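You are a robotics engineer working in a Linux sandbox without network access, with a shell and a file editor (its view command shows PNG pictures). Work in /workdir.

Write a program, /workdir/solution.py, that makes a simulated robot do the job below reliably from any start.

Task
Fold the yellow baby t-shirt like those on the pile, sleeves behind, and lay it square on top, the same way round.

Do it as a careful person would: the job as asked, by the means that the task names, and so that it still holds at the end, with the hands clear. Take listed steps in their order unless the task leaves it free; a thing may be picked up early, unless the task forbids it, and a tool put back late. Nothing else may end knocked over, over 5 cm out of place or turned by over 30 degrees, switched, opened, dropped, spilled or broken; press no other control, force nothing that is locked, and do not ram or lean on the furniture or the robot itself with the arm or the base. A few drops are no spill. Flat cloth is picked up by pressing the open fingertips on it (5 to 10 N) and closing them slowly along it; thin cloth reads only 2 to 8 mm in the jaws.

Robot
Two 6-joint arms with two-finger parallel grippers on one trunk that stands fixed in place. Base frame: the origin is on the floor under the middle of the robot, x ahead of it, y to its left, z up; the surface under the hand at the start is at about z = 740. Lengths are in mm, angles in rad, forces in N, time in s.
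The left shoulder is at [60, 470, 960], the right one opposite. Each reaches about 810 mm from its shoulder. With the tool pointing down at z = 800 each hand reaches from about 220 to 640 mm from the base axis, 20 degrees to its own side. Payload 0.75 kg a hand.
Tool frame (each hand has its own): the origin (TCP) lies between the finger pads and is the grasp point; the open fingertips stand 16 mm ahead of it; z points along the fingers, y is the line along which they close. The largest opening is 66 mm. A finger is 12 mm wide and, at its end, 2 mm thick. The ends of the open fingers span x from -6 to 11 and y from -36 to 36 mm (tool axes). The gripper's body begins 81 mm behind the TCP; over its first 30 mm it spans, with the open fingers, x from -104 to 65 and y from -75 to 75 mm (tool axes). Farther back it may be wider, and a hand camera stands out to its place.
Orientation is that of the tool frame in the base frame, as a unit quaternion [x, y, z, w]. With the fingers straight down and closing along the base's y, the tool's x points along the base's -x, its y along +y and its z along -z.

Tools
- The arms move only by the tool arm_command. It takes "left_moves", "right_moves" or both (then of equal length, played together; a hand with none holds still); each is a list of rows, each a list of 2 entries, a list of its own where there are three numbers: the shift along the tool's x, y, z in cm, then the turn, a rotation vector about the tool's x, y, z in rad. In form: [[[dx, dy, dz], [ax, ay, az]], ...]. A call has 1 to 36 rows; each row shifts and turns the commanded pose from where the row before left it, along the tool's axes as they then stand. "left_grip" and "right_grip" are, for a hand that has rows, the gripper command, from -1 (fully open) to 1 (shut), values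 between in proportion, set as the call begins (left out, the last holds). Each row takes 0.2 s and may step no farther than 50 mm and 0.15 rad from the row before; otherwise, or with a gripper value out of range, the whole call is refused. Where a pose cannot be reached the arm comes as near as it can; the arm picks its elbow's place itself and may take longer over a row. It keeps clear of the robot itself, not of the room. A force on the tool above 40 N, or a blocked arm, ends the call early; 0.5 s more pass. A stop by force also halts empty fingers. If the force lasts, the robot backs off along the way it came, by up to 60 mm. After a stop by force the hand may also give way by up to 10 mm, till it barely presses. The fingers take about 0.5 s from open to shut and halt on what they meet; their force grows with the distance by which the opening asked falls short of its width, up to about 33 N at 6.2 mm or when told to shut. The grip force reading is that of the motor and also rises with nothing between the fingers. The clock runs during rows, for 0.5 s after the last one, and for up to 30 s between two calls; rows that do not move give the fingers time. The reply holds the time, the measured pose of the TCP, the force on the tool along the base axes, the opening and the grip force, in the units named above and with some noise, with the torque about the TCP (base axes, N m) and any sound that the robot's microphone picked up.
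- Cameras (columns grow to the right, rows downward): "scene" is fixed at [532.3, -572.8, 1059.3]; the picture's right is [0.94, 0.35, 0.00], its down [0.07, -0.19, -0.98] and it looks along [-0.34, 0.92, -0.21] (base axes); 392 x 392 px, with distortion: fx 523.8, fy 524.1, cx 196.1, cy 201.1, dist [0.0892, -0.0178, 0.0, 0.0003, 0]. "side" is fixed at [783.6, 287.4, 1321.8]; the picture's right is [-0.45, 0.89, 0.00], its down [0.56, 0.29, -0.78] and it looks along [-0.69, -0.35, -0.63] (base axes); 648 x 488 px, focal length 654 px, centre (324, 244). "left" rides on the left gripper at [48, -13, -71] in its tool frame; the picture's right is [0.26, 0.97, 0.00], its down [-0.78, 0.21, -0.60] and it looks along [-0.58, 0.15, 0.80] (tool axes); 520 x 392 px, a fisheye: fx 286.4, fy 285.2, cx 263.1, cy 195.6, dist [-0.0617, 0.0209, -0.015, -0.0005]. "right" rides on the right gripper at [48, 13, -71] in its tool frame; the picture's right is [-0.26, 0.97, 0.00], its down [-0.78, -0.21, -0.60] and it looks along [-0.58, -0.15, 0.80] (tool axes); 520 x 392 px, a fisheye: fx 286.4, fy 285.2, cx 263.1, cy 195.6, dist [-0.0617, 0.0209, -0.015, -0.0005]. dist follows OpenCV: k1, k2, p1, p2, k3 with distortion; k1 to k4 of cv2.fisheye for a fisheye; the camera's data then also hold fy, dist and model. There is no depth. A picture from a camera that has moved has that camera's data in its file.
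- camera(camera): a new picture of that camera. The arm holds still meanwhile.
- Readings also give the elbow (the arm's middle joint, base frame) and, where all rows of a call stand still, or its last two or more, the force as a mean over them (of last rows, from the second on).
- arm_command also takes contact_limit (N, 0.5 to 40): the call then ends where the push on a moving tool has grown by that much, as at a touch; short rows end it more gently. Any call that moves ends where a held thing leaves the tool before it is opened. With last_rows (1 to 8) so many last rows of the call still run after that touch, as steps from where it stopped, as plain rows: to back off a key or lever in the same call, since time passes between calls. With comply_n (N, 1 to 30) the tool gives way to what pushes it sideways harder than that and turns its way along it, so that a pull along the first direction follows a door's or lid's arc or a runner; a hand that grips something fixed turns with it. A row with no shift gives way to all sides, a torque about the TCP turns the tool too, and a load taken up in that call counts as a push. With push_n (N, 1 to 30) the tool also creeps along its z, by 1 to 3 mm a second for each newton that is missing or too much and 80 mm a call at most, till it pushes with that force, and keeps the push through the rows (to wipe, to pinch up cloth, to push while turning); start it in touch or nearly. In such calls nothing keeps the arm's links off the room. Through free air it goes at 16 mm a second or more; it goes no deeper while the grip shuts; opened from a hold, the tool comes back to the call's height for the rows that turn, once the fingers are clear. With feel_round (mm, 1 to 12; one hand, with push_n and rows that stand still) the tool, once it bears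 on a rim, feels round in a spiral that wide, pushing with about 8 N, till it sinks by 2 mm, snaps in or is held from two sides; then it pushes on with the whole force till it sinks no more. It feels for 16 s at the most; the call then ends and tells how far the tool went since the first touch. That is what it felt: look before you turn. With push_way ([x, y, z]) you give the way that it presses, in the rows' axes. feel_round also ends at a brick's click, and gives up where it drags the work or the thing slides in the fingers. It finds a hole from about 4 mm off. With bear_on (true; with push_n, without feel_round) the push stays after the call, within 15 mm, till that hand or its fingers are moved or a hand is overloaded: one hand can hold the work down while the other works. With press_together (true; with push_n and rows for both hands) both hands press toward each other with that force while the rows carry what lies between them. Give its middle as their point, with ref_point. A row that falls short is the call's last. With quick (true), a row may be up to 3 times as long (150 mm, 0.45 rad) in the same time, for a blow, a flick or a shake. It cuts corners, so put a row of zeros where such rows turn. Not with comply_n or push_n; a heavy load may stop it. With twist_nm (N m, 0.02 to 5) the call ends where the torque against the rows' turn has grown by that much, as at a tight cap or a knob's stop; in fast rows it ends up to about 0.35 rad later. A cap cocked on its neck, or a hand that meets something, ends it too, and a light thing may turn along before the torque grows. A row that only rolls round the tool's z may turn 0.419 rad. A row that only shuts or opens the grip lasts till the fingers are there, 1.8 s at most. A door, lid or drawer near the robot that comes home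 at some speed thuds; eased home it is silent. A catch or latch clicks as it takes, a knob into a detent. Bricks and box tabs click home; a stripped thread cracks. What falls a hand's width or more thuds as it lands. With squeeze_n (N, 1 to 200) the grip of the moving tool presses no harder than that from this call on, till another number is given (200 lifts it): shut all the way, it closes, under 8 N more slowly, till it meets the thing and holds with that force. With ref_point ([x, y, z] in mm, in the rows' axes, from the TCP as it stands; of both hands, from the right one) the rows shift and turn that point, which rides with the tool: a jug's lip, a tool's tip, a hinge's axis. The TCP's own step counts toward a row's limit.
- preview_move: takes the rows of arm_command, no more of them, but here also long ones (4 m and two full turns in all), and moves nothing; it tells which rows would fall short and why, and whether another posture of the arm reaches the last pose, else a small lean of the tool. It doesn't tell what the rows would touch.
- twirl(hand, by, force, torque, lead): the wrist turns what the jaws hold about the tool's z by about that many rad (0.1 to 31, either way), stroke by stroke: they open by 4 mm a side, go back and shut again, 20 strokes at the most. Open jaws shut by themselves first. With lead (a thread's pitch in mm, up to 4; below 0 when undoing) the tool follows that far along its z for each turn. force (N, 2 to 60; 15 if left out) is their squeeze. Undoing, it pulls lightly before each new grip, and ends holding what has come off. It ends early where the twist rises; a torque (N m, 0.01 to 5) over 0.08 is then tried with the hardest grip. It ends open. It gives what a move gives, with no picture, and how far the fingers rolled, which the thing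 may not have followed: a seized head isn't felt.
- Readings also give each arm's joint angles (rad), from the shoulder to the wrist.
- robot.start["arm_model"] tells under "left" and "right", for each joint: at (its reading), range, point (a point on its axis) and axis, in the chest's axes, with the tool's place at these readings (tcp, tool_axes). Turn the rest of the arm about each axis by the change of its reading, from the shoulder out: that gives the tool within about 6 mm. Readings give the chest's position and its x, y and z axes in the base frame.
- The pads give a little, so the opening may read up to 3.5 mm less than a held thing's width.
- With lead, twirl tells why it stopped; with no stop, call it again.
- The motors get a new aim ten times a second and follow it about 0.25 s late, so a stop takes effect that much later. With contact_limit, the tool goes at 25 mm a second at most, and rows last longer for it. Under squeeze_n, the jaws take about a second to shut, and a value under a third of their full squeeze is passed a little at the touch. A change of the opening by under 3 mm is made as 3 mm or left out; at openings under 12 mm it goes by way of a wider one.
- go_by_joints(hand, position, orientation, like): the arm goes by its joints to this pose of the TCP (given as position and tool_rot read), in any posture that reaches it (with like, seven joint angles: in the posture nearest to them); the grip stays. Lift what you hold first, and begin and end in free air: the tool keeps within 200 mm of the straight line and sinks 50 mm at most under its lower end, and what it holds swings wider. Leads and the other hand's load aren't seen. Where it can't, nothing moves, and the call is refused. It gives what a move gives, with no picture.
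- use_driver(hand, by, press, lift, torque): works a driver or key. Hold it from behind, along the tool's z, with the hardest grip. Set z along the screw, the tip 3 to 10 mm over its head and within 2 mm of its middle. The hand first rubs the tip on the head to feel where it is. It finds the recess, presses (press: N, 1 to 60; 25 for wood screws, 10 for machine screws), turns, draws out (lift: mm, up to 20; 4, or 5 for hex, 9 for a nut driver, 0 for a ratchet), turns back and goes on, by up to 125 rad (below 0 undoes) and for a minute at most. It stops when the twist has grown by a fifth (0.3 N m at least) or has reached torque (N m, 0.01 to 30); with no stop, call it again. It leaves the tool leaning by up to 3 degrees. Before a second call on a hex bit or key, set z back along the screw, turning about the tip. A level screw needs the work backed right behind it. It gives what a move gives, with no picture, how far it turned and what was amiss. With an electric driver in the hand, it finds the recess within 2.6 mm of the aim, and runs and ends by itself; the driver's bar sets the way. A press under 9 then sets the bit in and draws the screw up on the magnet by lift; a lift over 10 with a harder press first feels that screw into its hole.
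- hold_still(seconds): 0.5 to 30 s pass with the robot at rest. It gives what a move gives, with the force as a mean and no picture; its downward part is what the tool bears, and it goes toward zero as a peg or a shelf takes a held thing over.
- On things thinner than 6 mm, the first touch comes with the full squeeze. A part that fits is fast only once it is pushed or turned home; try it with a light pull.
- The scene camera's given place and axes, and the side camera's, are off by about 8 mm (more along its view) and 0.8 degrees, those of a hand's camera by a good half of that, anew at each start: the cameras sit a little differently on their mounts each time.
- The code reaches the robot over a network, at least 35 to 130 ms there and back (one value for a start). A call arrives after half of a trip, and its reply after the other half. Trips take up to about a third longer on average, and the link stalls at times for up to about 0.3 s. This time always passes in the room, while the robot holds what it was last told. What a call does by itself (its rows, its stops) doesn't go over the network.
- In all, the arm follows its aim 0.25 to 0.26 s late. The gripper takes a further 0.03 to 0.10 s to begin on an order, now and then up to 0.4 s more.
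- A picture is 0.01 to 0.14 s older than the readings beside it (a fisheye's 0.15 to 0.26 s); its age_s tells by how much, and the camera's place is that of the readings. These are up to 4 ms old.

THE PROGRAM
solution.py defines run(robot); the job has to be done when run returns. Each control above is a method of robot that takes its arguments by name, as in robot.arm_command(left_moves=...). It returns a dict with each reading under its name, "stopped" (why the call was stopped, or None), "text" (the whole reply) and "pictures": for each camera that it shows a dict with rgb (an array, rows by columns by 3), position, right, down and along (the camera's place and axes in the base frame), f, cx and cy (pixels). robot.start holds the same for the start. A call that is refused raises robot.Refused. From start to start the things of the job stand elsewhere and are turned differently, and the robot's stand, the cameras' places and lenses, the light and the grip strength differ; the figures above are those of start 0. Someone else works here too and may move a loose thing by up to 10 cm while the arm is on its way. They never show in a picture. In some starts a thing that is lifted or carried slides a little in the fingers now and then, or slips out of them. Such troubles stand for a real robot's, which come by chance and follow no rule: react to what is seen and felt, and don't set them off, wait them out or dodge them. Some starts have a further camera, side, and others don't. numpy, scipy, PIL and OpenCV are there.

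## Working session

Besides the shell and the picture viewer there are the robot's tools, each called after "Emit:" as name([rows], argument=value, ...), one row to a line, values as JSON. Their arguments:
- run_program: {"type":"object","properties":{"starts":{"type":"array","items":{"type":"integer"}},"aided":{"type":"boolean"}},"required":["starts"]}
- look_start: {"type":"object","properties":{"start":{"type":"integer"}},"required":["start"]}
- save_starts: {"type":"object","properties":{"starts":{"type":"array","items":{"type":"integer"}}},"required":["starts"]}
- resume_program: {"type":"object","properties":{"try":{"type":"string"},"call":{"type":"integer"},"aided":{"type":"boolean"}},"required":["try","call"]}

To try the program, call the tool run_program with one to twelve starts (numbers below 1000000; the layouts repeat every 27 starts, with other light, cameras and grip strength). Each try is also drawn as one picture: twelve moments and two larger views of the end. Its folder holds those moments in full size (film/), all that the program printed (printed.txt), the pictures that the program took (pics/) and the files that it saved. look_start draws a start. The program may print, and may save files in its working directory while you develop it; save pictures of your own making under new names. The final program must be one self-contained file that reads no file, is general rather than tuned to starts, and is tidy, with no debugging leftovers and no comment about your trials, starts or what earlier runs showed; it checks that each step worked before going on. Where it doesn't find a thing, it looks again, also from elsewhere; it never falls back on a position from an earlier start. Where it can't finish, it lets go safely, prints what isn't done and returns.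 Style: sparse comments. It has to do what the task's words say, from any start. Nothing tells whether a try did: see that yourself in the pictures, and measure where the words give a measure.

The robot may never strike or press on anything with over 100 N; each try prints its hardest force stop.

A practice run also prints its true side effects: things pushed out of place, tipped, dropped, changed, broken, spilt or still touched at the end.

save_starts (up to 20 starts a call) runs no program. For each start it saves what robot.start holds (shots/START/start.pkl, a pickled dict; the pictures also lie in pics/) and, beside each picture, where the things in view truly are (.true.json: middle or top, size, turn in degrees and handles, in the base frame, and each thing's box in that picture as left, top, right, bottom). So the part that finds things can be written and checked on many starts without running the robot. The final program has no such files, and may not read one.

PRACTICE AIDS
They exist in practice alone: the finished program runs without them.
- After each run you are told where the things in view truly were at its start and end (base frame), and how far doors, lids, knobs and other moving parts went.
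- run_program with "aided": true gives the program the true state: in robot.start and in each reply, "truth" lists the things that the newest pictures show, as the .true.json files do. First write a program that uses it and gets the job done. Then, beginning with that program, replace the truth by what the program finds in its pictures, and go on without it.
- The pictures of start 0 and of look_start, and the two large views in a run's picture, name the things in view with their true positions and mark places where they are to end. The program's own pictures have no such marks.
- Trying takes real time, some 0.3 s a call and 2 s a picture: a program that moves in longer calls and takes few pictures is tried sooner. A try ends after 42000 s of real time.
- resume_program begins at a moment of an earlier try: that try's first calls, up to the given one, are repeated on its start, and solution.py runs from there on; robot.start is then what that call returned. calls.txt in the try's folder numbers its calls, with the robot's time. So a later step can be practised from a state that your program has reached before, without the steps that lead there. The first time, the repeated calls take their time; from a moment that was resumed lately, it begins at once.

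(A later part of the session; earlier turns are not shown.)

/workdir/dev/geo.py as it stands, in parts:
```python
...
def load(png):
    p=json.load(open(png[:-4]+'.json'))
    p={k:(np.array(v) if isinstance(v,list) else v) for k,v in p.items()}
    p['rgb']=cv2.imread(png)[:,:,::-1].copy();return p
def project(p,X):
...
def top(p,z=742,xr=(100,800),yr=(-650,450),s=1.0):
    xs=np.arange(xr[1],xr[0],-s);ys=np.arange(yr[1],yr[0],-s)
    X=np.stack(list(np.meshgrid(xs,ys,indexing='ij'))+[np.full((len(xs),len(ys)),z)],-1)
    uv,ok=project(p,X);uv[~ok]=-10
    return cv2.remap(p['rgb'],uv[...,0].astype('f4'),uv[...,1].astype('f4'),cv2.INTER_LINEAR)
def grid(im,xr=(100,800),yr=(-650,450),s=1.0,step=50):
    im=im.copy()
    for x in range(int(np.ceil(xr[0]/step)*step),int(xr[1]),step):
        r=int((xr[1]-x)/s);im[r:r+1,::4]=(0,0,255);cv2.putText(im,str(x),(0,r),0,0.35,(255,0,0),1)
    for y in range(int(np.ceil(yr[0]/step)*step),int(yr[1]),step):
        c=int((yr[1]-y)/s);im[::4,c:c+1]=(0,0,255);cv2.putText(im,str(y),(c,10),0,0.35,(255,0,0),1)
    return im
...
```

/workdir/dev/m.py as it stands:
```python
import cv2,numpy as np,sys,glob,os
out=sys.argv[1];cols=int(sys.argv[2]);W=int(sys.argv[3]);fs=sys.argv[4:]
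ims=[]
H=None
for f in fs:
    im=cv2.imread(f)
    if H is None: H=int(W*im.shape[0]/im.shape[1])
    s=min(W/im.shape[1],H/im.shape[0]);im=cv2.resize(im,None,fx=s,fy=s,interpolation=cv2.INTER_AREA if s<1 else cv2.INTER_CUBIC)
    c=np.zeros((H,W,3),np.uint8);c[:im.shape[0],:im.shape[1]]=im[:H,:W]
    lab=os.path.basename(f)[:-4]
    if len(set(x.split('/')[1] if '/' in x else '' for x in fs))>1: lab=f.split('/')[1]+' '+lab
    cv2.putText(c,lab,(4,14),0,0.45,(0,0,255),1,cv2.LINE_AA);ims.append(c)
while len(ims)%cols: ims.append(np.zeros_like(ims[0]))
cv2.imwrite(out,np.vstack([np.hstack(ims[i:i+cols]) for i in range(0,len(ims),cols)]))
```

View /workdir/dev/v.png

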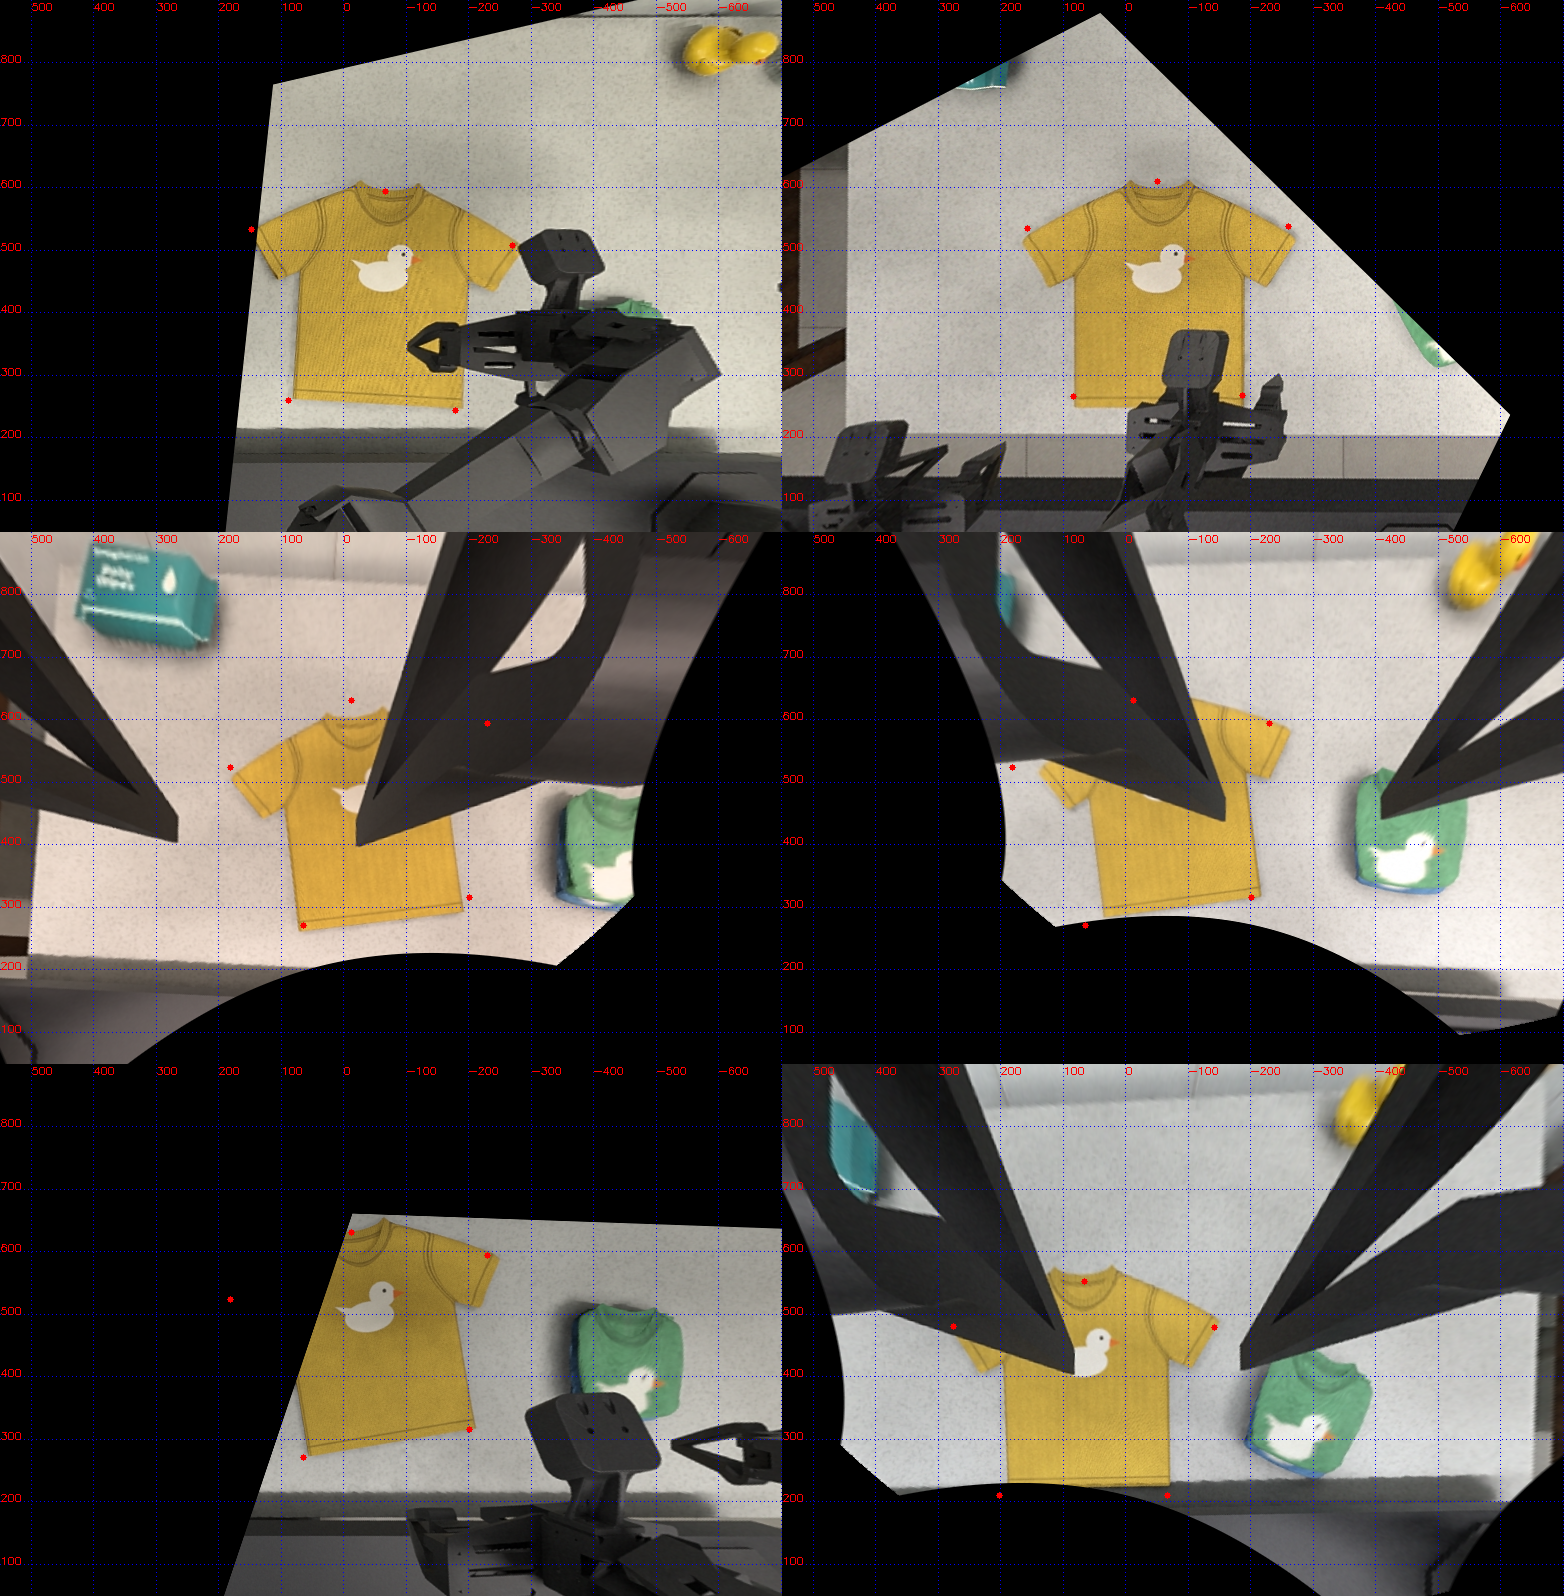

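View /workdir/dev/v2.png

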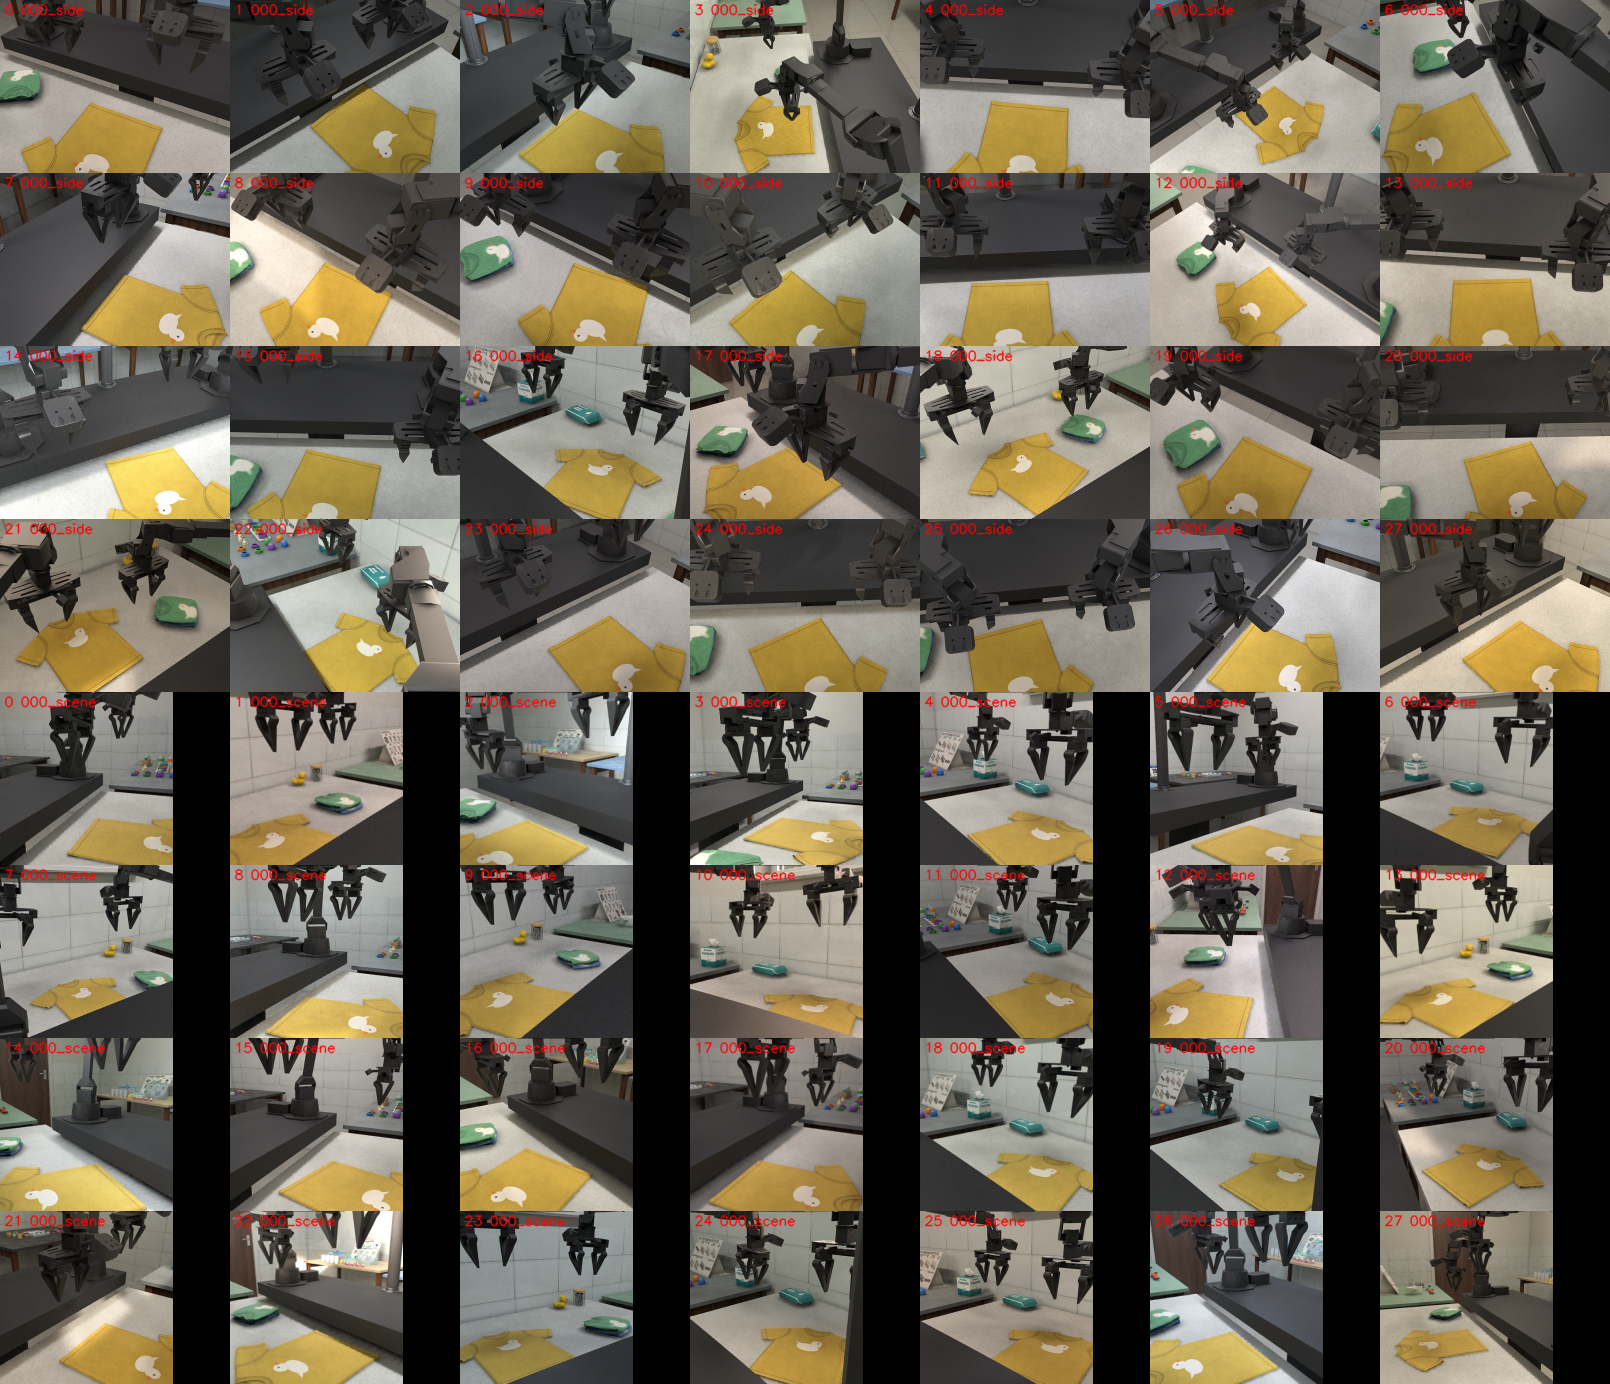

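```bash
cd /workdir; python3 - <<'E'
import sys;sys.path.insert(0,'dev')
from geo import *
ims=[]
for i,c in [(0,'side'),(0,'scene'),(5,'scene'),(3,'side'),(12,'scene'),(7,'side')]:
    s=pickle.load(open(f'shots/{i}/start.pkl','rb'));p=s['pictures'][c];im=p['rgb'].copy()
    for (x,z,col) in [(180,840,(255,0,0)),(180,800,(0,255,0)),(200,740,(0,0,255))]:
        X=np.array([[x,y,z] for y in range(-600,601,10)],float);uv,ok=project(p,X)
        for q in uv[ok]:
            if abs(q).max()<2000: cv2.circle(im,(int(q[0]),int(q[1])),1,col,-1)
    c=np.zeros((488,648,3),np.uint8);c[:im.shape[0],:im.shape[1]]=im;ims.append(c)
cv2.imwrite('dev/v.png',np.vstack([np.hstack(ims[k:k+2]) for k in (0,2,4)])[:,:,::-1])
s=pickle.load(open('shots/5/start.pkl','rb'))
xr=(230,630);yr=(-290,190)
cv2.imwrite('dev/v2.png',grid(top(s['pictures']['side'],xr=xr,yr=yr,s=0.5),xr,yr,0.5,20)[:,:,::-1])
E
```

```text
(no output)
```

View /workdir/dev/v.png

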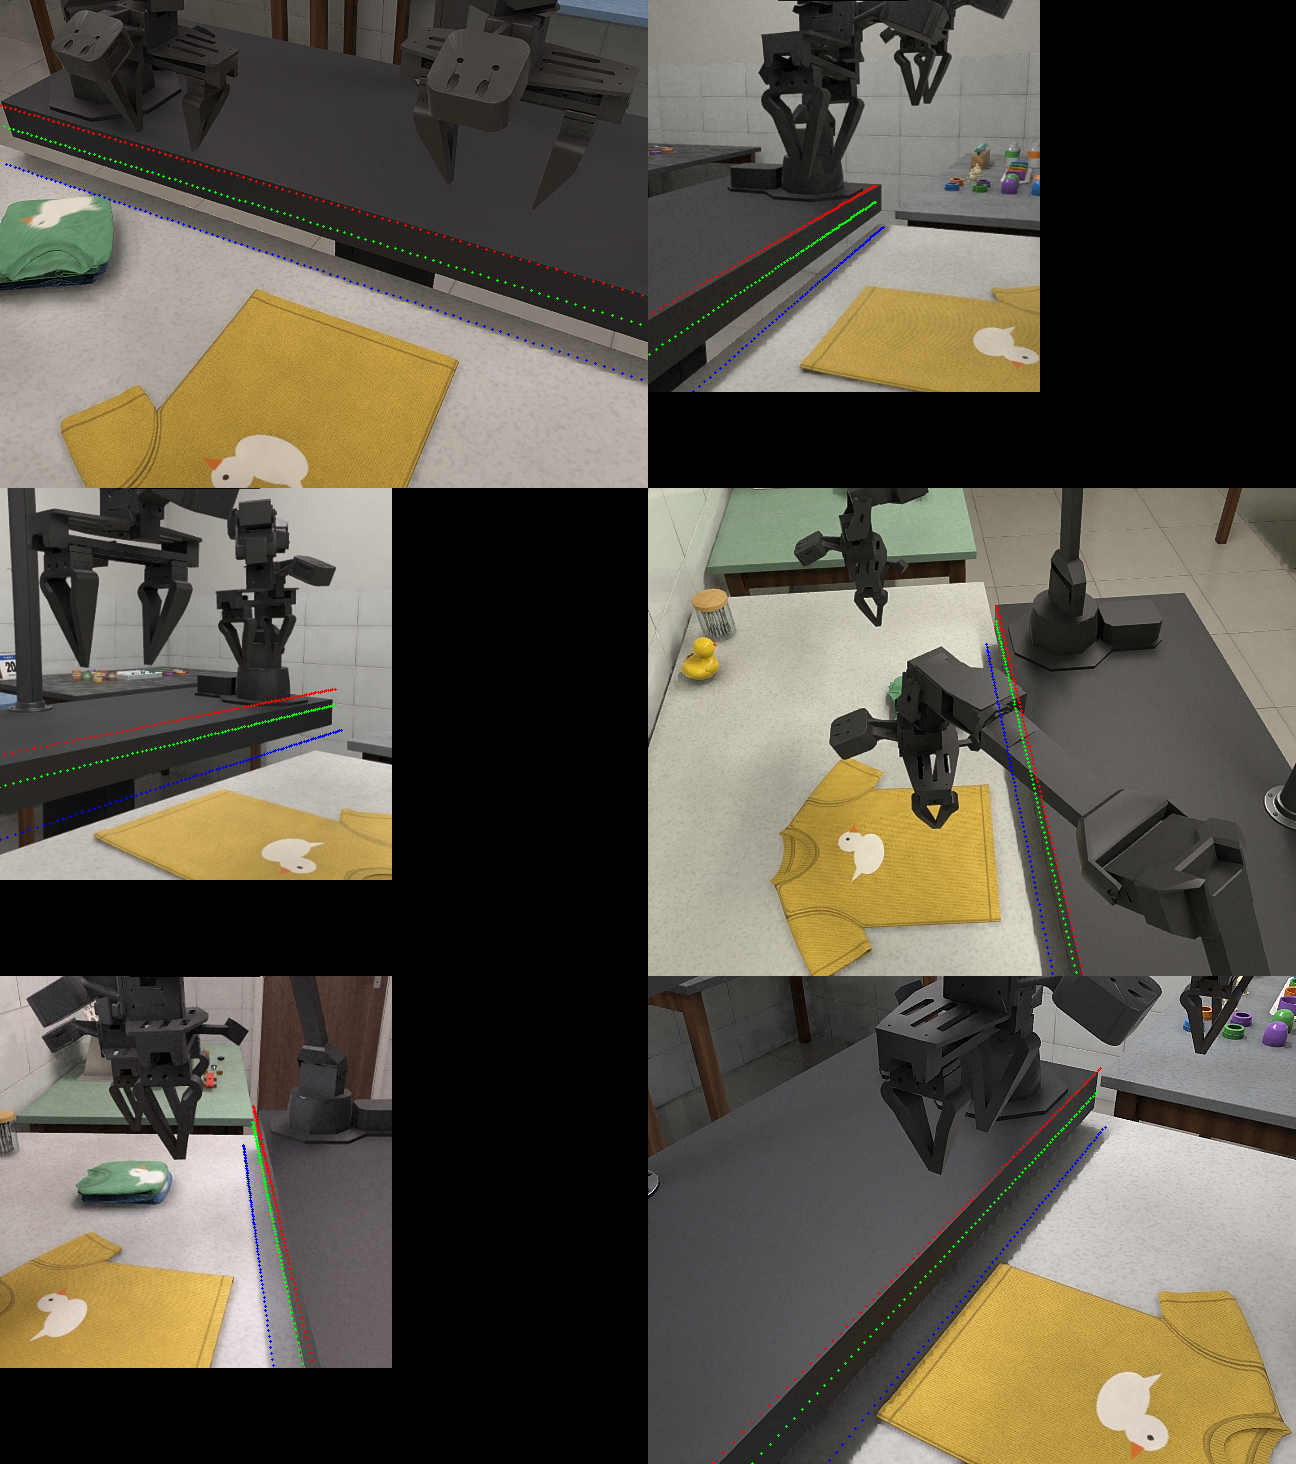

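View /workdir/dev/v2.png

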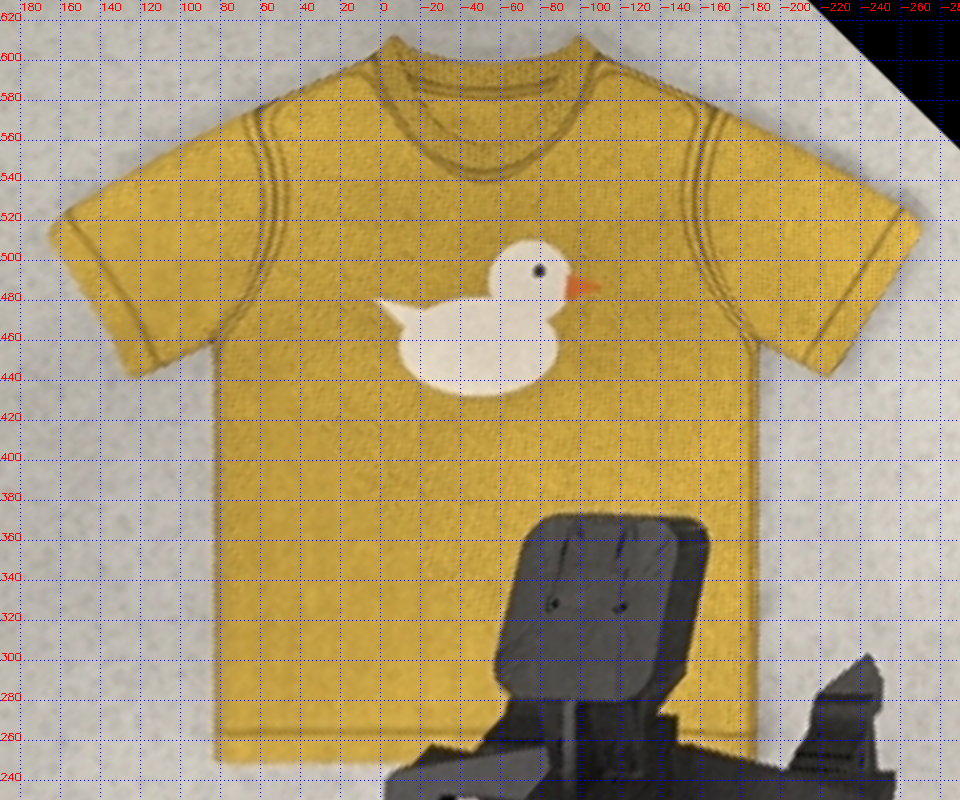

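Emit:
save_starts(starts=[38,65,92,119,146,173,200,227,254,281,308,335,362,389,416,443,470,497,524,551])

```text
shots/38: start.pkl, pics/000_scene.true.json, pics/000_right.true.json, pics/000_left.true.json, pics/000_side.true.json
shots/65: start.pkl, pics/000_scene.true.json, pics/000_right.true.json, pics/000_left.true.json, pics/000_side.true.json
shots/92: start.pkl, pics/000_scene.true.json, pics/000_right.true.json, pics/000_left.true.json, pics/000_side.true.json
shots/119: start.pkl, pics/000_scene.true.json, pics/000_right.true.json, pics/000_left.true.json, pics/000_side.true.json
shots/146: start.pkl, pics/000_scene.true.json, pics/000_right.true.json, pics/000_left.true.json, pics/000_side.true.json
shots/173: start.pkl, pics/000_scene.true.json, pics/000_right.true.json, pics/000_left.true.json, pics/000_side.true.json
shots/200: start.pkl, pics/000_scene.true.json, pics/000_right.true.json, pics/000_left.true.json, pics/000_side.true.json
shots/227: start.pkl, pics/000_scene.true.json, pics/000_right.true.json, pics/000_left.true.json, pics/000_side.true.json
shots/254: start.pkl, pics/000_scene.true.json, pics/000_right.true.json, pics/000_left.true.json, pics/000_side.true.json
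shots/281: start.pkl, pics/000_scene.true.json, pics/000_right.true.json, pics/000_left.true.json, pics/000_side.true.json
shots/308: start.pkl, pics/000_scene.true.json, pics/000_right.true.json, pics/000_left.true.json, pics/000_side.true.json
shots/335: start.pkl, pics/000_scene.true.json, pics/000_right.true.json, pics/000_left.true.json, pics/000_side.true.json
shots/362: start.pkl, pics/000_scene.true.json, pics/000_right.true.json, pics/000_left.true.json, pics/000_side.true.json
shots/389: start.pkl, pics/000_scene.true.json, pics/000_right.true.json, pics/000_left.true.json, pics/000_side.true.json
shots/416: start.pkl, pics/000_scene.true.json, pics/000_right.true.json, pics/000_left.true.json, pics/000_side.true.json
shots/443: start.pkl, pics/000_scene.true.json, pics/000_right.true.json, pics/000_left.true.json, pics/000_side.true.json
shots/470: start.pkl, pics/000_scene.true.json, pics/000_right.true.json, pics/000_left.true.json, pics/000_side.true.json
shots/497: start.pkl, pics/000_scene.true.json, pics/000_right.true.json, pics/000_left.true.json, pics/000_side.true.json
shots/524: start.pkl, pics/000_scene.true.json, pics/000_right.true.json, pics/000_left.true.json, pics/000_side.true.json
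shots/551: start.pkl, pics/000_scene.true.json, pics/000_right.true.json, pics/000_left.true.json, pics/000_side.true.json
```

```bash
cd /workdir; L=""; for i in 38 65 92 119 146 173 200 227 254 281 308 335 362 389 416 443 470 497 524 551; do L="$L shots/$i/pics/000_side.png shots/$i/pics/000_scene.png"; done; ls $L 2>&1 | grep -i "no such"; python3 dev/m.py dev/v.png 8 200 $(ls $L -U 2>/dev/null)
```

```text
(no output)
```

View /workdir/dev/v.png

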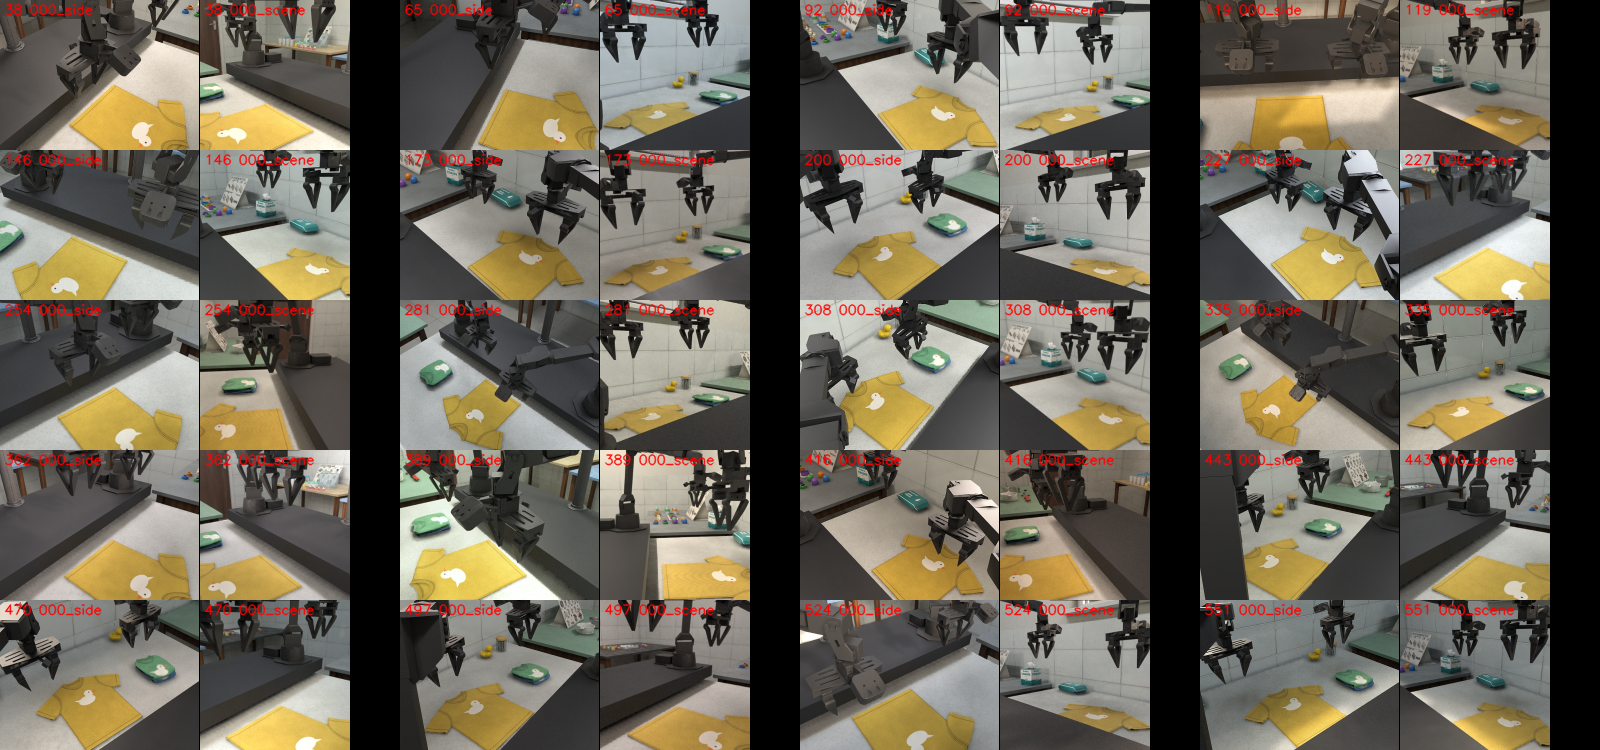

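```bash
cd /workdir; cat > dev/lib.py <<'E'
import numpy as np, time, pickle
from scipy.spatial.transform import Rotation as Rot, Slerp
DOWN=Rot.from_quat([0,1,0,0]); ZERO=[[0,0,0],[0,0,0]]
TIP=np.array([0,0,16.]); TZ=742.
SH={'left':np.array([60,470.]),'right':np.array([60,-470.])}
def ori(yaw=0,pitch=0,roll=0):
    return Rot.from_euler('ZYX',[yaw,-pitch,roll],degrees=True)*DOWN
def A(*a): return np.array(a,float)
class Bot:
    def __init__(s,robot):
        s.robot=robot; s.r=robot.start; s.cmd={}
        for h in SH: s.sync(h)
    def tip(s,h):
        R=Rot.from_quat(s.r[h+'_tool_rot']); return np.array(s.r[h+'_position'])+R.apply(TIP),R
    def sync(s,h): s.cmd[h]=s.tip(h)
    def call(s,tag='',**k):
        s.r=s.robot.arm_command(**k)
        o='%-8s t=%.1f'%(tag,s.r['time'])
        for h in SH:
            if h+'_moves' in k:
                p,R=s.tip(h)
                o+=' | %s %s err %s %.1f F%s op %.1f'%(h[0],p.round(0),(p-s.cmd[h][0]).round(0),np.degrees((R*s.cmd[h][1].inv()).magnitude()),np.round(s.r[h+'_wrist_force']),s.r[h+'_opening'])
        print(o,s.r['stopped'] or '')
        return s.r
    def go(s,tag='go',step=30,grip=None,**ways):
        opts={k:ways.pop(k) for k in list(ways) if k not in SH}
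        ways={h:(w if isinstance(w,list) else [w]) for h,w in ways.items()}
        rows={h:[] for h in ways}
        for i in range(len(next(iter(ways.values())))):
            n=1
            for h,w in ways.items():
                p0,R0=s.cmd[h];p1,R1=w[i];a=(R0.inv()*R1).magnitude()
                n=max(n,int(np.ceil((np.linalg.norm(p1-p0))/step)),int(np.ceil(a/0.12)))
            for h,w in ways.items():
                p0,R0=s.cmd[h];p1,R1=w[i];rv=(R0.inv()*R1).as_rotvec()
                t0,Rp=p0-R0.apply(TIP),R0
                for j in range(1,n+1):
                    R=R0*Rot.from_rotvec(rv*j/n);t=p0+(p1-p0)*j/n-R.apply(TIP)
                    rows[h].append([(Rp.inv().apply(t-t0)/10).tolist(),(rv/n).tolist()]);t0,Rp=t,R
                s.cmd[h]=(np.array(p1,float),R1)
        N=len(next(iter(rows.values())))
        for i in range(0,N,36):
            k={h+'_moves':rows[h][i:i+36] for h in rows}
            if grip is not None: k.update({h+'_grip':grip for h in rows})
            s.call(tag,**k,**opts)
    def fix(s,**t):
        s.go('fix',**{h:(s.cmd[h][0]+(p-s.tip(h)[0])*A(1,1,0),s.cmd[h][1]) for h,p in t.items()})
    def grip(s,hs,g,n=1,**o):
        s.call('grip',**{h+'_moves':[ZERO]*n for h in hs},**{h+'_grip':g for h in hs},**o)
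    def pinch(s,h,force=6,steps=(0.5,1),n=6):
        way=s.cmd[h][1].inv().apply([0,0,-1]).tolist()
        s.call('push',**{h+'_moves':[ZERO]*n},push_n=force,push_way=way)
        for g in steps: s.grip([h],g,2,push_n=force,push_way=way)
        p,R=s.tip(h); s.cmd[h]=(A(*s.cmd[h][0][:2],p[2]-10),s.cmd[h][1])
    def pic(s,*cams):
        for c in cams: r=s.robot.camera(camera=c)
        return r
    def truth(s):
        t=[t for t in s.robot.camera(camera='side')['truth'] if t['name']=='baby t-shirt']
        print(t[0] if t else None); return t[0] if t else None
def frame(t):
    c=np.array(t['own_corners']);n=np.array(t['neck']);h=(c[0]+c[1])/2
    U=(n-h)*A(1,1,0);U/=np.linalg.norm(U);V=A(-U[1],U[0],0);h=h-4*U;h[2]=TZ
    return (lambda u,v,z=0:h+u*U+v*V+A(0,0,z)),np.degrees(np.arctan2(U[1],U[0]))
E
cat > dev/e1.py <<'E'
def under(b):
    P,a=frame([t for t in b.r['truth'] if t['name']=='baby t-shirt'][0])
    Rr=ori(a+15,22);Rl=ori(a+20,8)
    Rl=ori(a-20,15)
    sh=lambda dv,z:(P(318,-81+dv,z),Rr)
    he=lambda dv,z:(P(28,-81+dv,z),Rl)
    b.go(grip=0.0,right=sh(0,60),left=he(0,130),step=40)
    b.go(right=sh(0,15),left=he(0,15))
    b.fix(right=sh(0,15)[0],left=he(0,15)[0])
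    b.pic('left','right')
    b.pinch('right');b.pinch('left')
    b.pic('left','right','side')
    b.go('lift',step=20,right=sh(70,150),left=he(70,150))
    b.pic('side','scene','left','right')
    b.go('lay',step=15,right=sh(20,75),left=he(20,75))
    b.pic('side','scene')
    b.go('lay',step=15,right=[sh(-20,30),sh(-50,8)],left=[he(-20,30),he(-50,8)])
    b.pic('side','scene','left','right')
    b.grip(['left','right'],0.4,2)
    b.go('up',right=sh(-50,80),left=he(-50,130))
    b.pic('side','scene','left','right')
    b.go(grip=-1,right=(A(330,-200,1000),ori(30,-10)),left=(A(330,200,1000),ori(-30,-10)),step=45)
    b.pic('scene','left','right');b.truth()
def over(b):
    P,a=frame([t for t in b.r['truth'] if t['name']=='baby t-shirt'][0])
    b.go(right=(A(330,-300,1000),ori(30,-10)),left=(P(28,128,60),ori(a)),step=45,grip=0)
    b.go(left=(P(28,128,15),ori(a)));b.fix(left=P(28,128,15))
    b.pinch('left',steps=(1,));b.pic('left')
    b.go('fold',step=15,left=[(P(28,115,30),ori(a,0,5)),(P(28,80,50),ori(a,0,10)),(P(28,45,35),ori(a,0,20)),(P(28,28,10),ori(a,0,25))])
    b.pic('left','side')
    b.grip(['left'],0.3,2)
    b.go(left=(P(28,28,100),ori(a)),grip=0)
    b.pic('left','side')
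    R=ori(a-25,10)
    b.go(left=[(P(240,190,60),R),(P(240,190,15),R)]);b.fix(left=P(240,190,15))
    b.pinch('left',steps=(1,));b.pic('left')
    R2=ori(a+25,15,-20)
    b.go('fold',step=20,left=[(P(240,160,60),R),(P(240,80,100),ori(a,15,-5)),(P(240,10,70),ori(a+15,15,-15)),(P(240,-28,15),R2)])
    b.pic('left','side')
    b.grip(['left'],0.3,2)
    b.go(left=[(P(240,-28,80),R2),(A(330,200,1000),ori(-30,-10))],step=45)
    b.pic('scene','left','right');b.truth()
def run(robot):
    b=Bot(robot)
    print(robot.start['pictures']['side']['position'])
    (under if robot.start['pictures']['side']['position'][0]>500 else over)(b)
E
cat dev/lib.py dev/e1.py > solution.py; cat shots/{335,470}/pics/000_side.json
```

```text
{"position": [753.2, 482.1, 1703.6], "right": [-0.6816, 0.7317, 0.0], "down": [0.5578, 0.5196, -0.6473], "along": [-0.4736, -0.4412, -0.7623], "f": 670.4, "cx": 324.0, "cy": 244.0, "age_s": 0.057}{"position": [-76.5, 334.7, 1419.5], "right": [-0.5959, -0.8031, 0.0], "down": [-0.5327, 0.3953, -0.7483], "along": [0.6009, -0.4459, -0.6634], "f": 670.4, "cx": 324.0, "cy": 244.0, "age_s": 0.122}
```

Emit:
run_program(starts=[335,470], aided=true)

```text
start 335: the program ran to its end; ended at 26 s after 38 calls; force stops 0; side effects: none; picture: runs/006_start335/film.png
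truly, at the start (base frame, mm): baby t-shirt middle [414.0, 14.0, 742.0], its own corners (two of the hem, then the upper outer ends) [[235.0, 153.0, 742.0], [229.0, -116.0, 744.0], [496.0, -197.0, 743.0], [506.0, 221.0, 743.0]], the middle of its top edge [574.0, 10.0, 742.0], 100% lying open; folded baby t-shirt middle [405.0, -369.0, 770.0], turned -97.0 degrees; folded baby t-shirt middle [401.0, -383.0, 750.0], turned -100.0 degrees
truly, at the end (base frame, mm): baby t-shirt middle [445.0, -8.0, 746.0], its own corners (two of the hem, then the upper outer ends) [[275.0, 136.0, 742.0], [287.0, -130.0, 743.0], [580.0, -93.0, 745.0], [556.0, 164.0, 742.0]], the middle of its top edge [584.0, -55.0, 745.0], 82% lying open; folded baby t-shirt middle [405.0, -369.0, 770.0], turned -97.0 degrees; folded baby t-shirt middle [401.0, -383.0, 750.0], turned -100.0 degrees
[ 753.2  482.1 1703.6]
go       t=2.6 | l [255. -60. 872.] err [1. 3. 0.] 0.9 F[-2.  8.  0.] op 32.8 | r [539. -68. 799.] err [-5.  2. -3.] 0.8 F[-6. -5.  1.] op 32.8 
go       t=3.9 | l [257. -65. 763.] err [ 3. -2.  6.] 0.7 F[ 0. -1.  1.] op 32.8 | r [543. -65. 759.] err [-1.  6.  2.] 0.7 F[-0. -1.  2.] op 32.8 
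fix      t=4.7 | l [256. -62. 759.] err [ 5. -0.  2.] 0.7 F[ 1. -3.  3.] op 32.8 | r [542. -72. 750.] err [-3.  4. -7.] 0.8 F[ 4.  5. -0.] op 32.8 
push     t=6.6 | r [544. -69. 748.] err [-1.  7. -9.] 1.1 F[-6. -6.  8.] op 32.8 
grip     t=7.8 | r [545. -69. 747.] err [  0.   7. -10.] 1.2 F[-5. -4.  8.] op 16.8 
grip     t=9.2 | r [546. -69. 747.] err [  1.   7. -10.] 1.3 F[-5. -4.  7.] op 2.8 
push     t=10.2 | l [257. -63. 759.] err [ 6. -1.  2.] 0.8 F[ 2. -1.  2.] op 32.8 
grip     t=11.4 | l [257. -64. 759.] err [ 6. -2.  2.] 1.0 F[1. 0. 4.] op 16.8 
grip     t=12.6 | l [257. -64. 759.] err [ 6. -2.  2.] 1.0 F[ 2. -0.  3.] op 0.0 
lift     t=15.0 | l [255.  -2. 869.] err [ -1.  -9. -23.] 1.0 F[ 3. -7. -1.] op 0.0 | r [545. -17. 856.] err [ -0. -17. -36.] 0.8 F[-4. -5.  0.] op 2.8 
lay      t=17.3 | l [259. -44. 804.] err [  4.  -1. -13.] 0.9 F[-2.  8.  1.] op 0.0 | r [538. -63. 772.] err [ -6. -13. -45.] 1.3 F[ 8.  8. -3.] op 2.8 
lay      t=19.5 | l [262. -95. 754.] err [ 9. 18.  4.] 0.9 F[-2. 10.  4.] op 0.0 | r [542. -97. 750.] err [-0. 24.  0.] 4.0 F[ 3.  6. 12.] op 2.8 
grip     t=21.6 | l [262. -95. 754.] err [ 9. 18.  4.] 0.7 F[-1.  8.  3.] op 20.0 | r [543. -97. 752.] err [ 1. 24.  2.] 4.4 F[1. 1. 0.] op 20.0 
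up       t=23.2 | l [256. -93. 856.] err [  3.  20. -16.] 2.2 F[-0. -1. -3.] op 20.0 | r [ 536. -125.  787.] err [ -7.  -5. -35.] 3.7 F[ 4.  4. -3.] op 20.0 
go       t=25.7 | l [ 334.  210. 1001.] err [ 4. 10.  1.] 0.3 F[ 5. -4.  1.] op 66.0 | r [ 324. -222.  957.] err [ -6. -22. -43.] 4.4 F[4. 4. 0.] op 65.6 
{'name': 'baby t-shirt', 'centre': [445.0, -8.0, 746.0], 'corners': [[584.0, -99.0, 753.0], [548.0, 173.0, 743.0], [275.0, 136.0, 742.0], [287.0, -130.0, 743.0]], 'top_z': 779.0, 'own_corners': [[275.0, 136.0, 742.0], [287.0, -130.0, 743.0], [580.0, -93.0, 745.0], [556.0, 164.0, 742.0]], 'lies_open': 0.82, 'neck': [584.0, -55.0, 745.0]}

start 470: the program ran to its end; ended at 28 s after 27 calls; force stops 0; side effects: none; picture: runs/006_start470/film.png
truly, at the start (base frame, mm): baby t-shirt middle [414.0, 14.0, 742.0], its own corners (two of the hem, then the upper outer ends) [[235.0, 153.0, 742.0], [229.0, -116.0, 744.0], [496.0, -197.0, 743.0], [506.0, 221.0, 743.0]], the middle of its top edge [574.0, 10.0, 742.0], 100% lying open; folded baby t-shirt middle [405.0, -369.0, 770.0], turned -97.0 degrees; folded baby t-shirt middle [401.0, -383.0, 750.0], turned -100.0 degrees
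truly, at the end (base frame, mm): baby t-shirt middle [413.0, 14.0, 742.0], its own corners (two of the hem, then the upper outer ends) [[235.0, 153.0, 742.0], [229.0, -116.0, 744.0], [497.0, -197.0, 743.0], [503.0, 221.0, 742.0]], the middle of its top edge [574.0, 11.0, 742.0], 100% lying open; folded baby t-shirt middle [405.0, -369.0, 770.0], turned -97.0 degrees; folded baby t-shirt middle [401.0, -383.0, 750.0], turned -100.0 degrees
[ -76.5  334.7 1419.5]
go       t=1.8 | l [265. 147. 809.] err [6. 1. 7.] 0.5 F[ 0. -0.  1.] op 33.1 | r [ 331. -297. 1000.] err [ 1.  3. -0.] 0.7 F[4. 3. 2.] op 33.1 
go       t=2.8 | l [266. 144. 764.] err [ 7. -2.  7.] 0.6 F[ 0. -0.  2.] op 33.1 
fix      t=3.5 | l [258. 147. 759.] err [ 6. -1.  2.] 0.2 F[ 1. -3.  1.] op 33.1 
push     t=5.3 | l [259. 146. 746.] err [  7.  -2. -11.] 0.6 F[-0. -0.  2.] op 33.1 
grip     t=6.5 | l [259. 146. 743.] err [  7.  -2. -14.] 0.6 F[ 2. -1.  2.] op 0.0 
fold     t=9.6 | l [261.  49. 757.] err [4. 3. 5.] 0.6 F[-4.  8.  2.] op 0.0 
grip     t=11.0 | l [261.  48. 757.] err [5. 2. 5.] 0.6 F[-2.  4.  1.] op 23.0 
go       t=12.4 | l [260.  48. 841.] err [ 3.  2. -1.] 1.4 F[ 2. -6. -2.] op 33.1 
go       t=15.3 | l [478. 201. 769.] err [ 5. -2. 12.] 0.5 F[ 1. -0.  1.] op 33.1 
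fix      t=16.1 | l [472. 205. 762.] err [4. 1. 5.] 0.2 F[ 2. -1. -1.] op 33.1 
push     t=17.9 | l [473. 203. 750.] err [ 5. -1. -7.] 0.6 F[ 1. -0.  1.] op 33.1 
grip     t=19.2 | l [471. 204. 744.] err [  4.   0. -13.] 0.2 F[-2.  2.  2.] op 0.0 
fold     t=23.3 | l [471.  -9. 759.] err [3. 7. 2.] 1.0 F[-5.  7.  2.] op 0.0 
grip     t=24.9 | l [471. -10. 759.] err [4. 5. 2.] 0.5 F[-3.  6.  1.] op 23.0 
go       t=27.7 | l [ 334.  196. 1002.] err [ 4. -4.  2.] 0.5 F[ 4. -4.  1.] op 23.0 
{'name': 'baby t-shirt', 'centre': [413.0, 14.0, 742.0], 'corners': [[497.0, -197.0, 743.0], [503.0, 221.0, 742.0], [235.0, 153.0, 742.0], [229.0, -116.0, 744.0]], 'top_z': 749.0, 'own_corners': [[235.0, 153.0, 742.0], [229.0, -116.0, 744.0], [497.0, -197.0, 743.0], [503.0, 221.0, 742.0]], 'lies_open': 1.0, 'neck': [574.0, 11.0, 742.0]}
```

```bash
cd /workdir; P=runs/006_start335/pics; ls $P/*.png | xargs -n1 basename | tr '\n' ' '; python3 dev/m.py dev/v.png 4 400 $(ls $P/*.png | tail -n +4); ls -la --time-style=full-iso runs/006_start335 runs/006_start470
```

```text
000_left.png 000_right.png 000_scene.png 000_side.png 004_left.png 005_right.png 014_left.png 015_right.png 016_side.png 018_side.png 019_scene.png 020_left.png 021_right.png 023_side.png 024_scene.png 026_side.png 027_scene.png 028_left.png 029_right.png 032_side.png 033_scene.png 034_left.png 035_right.png 037_scene.png 038_left.png 039_right.png 040_side.png runs/006_start335:
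total 912
drwxr-xr-x 4 agent agent   4096 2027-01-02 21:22:17.767644981 +0000 .
drwxr-xr-x 6 agent agent   4096 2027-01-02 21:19:07.003639083 +0000 ..
-rw-r--r-- 1 agent agent    704 1970-01-01 00:00:00.000000000 +0000 calls.txt
drwxr-xr-x 2 agent agent   4096 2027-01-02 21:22:17.747644980 +0000 film
-rw-r--r-- 1 agent agent 900100 1970-01-01 00:00:00.000000000 +0000 film.png
drwxr-xr-x 2 agent agent   4096 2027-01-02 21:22:12.672908047 +0000 pics
-rw-r--r-- 1 agent agent   2211 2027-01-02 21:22:12.683644824 +0000 printed.txt
-rw-r--r-- 1 agent agent   5488 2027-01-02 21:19:06.712037705 +0000 solution.py

runs/006_start470:
total 904
drwxr-xr-x 4 agent agent   4096 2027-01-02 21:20:09.579641017 +0000 .
drwxr-xr-x 6 agent agent   4096 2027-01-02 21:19:07.003639083 +0000 ..
-rw-r--r-- 1 agent agent    516 1970-01-01 00:00:00.000000000 +0000 calls.txt
drwxr-xr-x 2 agent agent   4096 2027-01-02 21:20:09.563641017 +0000 film
-rw-r--r-- 1 agent agent 891930 1970-01-01 00:00:00.000000000 +0000 film.png
drwxr-xr-x 2 agent agent   4096 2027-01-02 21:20:04.827720109 +0000 pics
-rw-r--r-- 1 agent agent   1657 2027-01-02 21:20:04.839640871 +0000 printed.txt
-rw-r--r-- 1 agent agent   5488 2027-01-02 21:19:07.010247656 +0000 solution.py
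```

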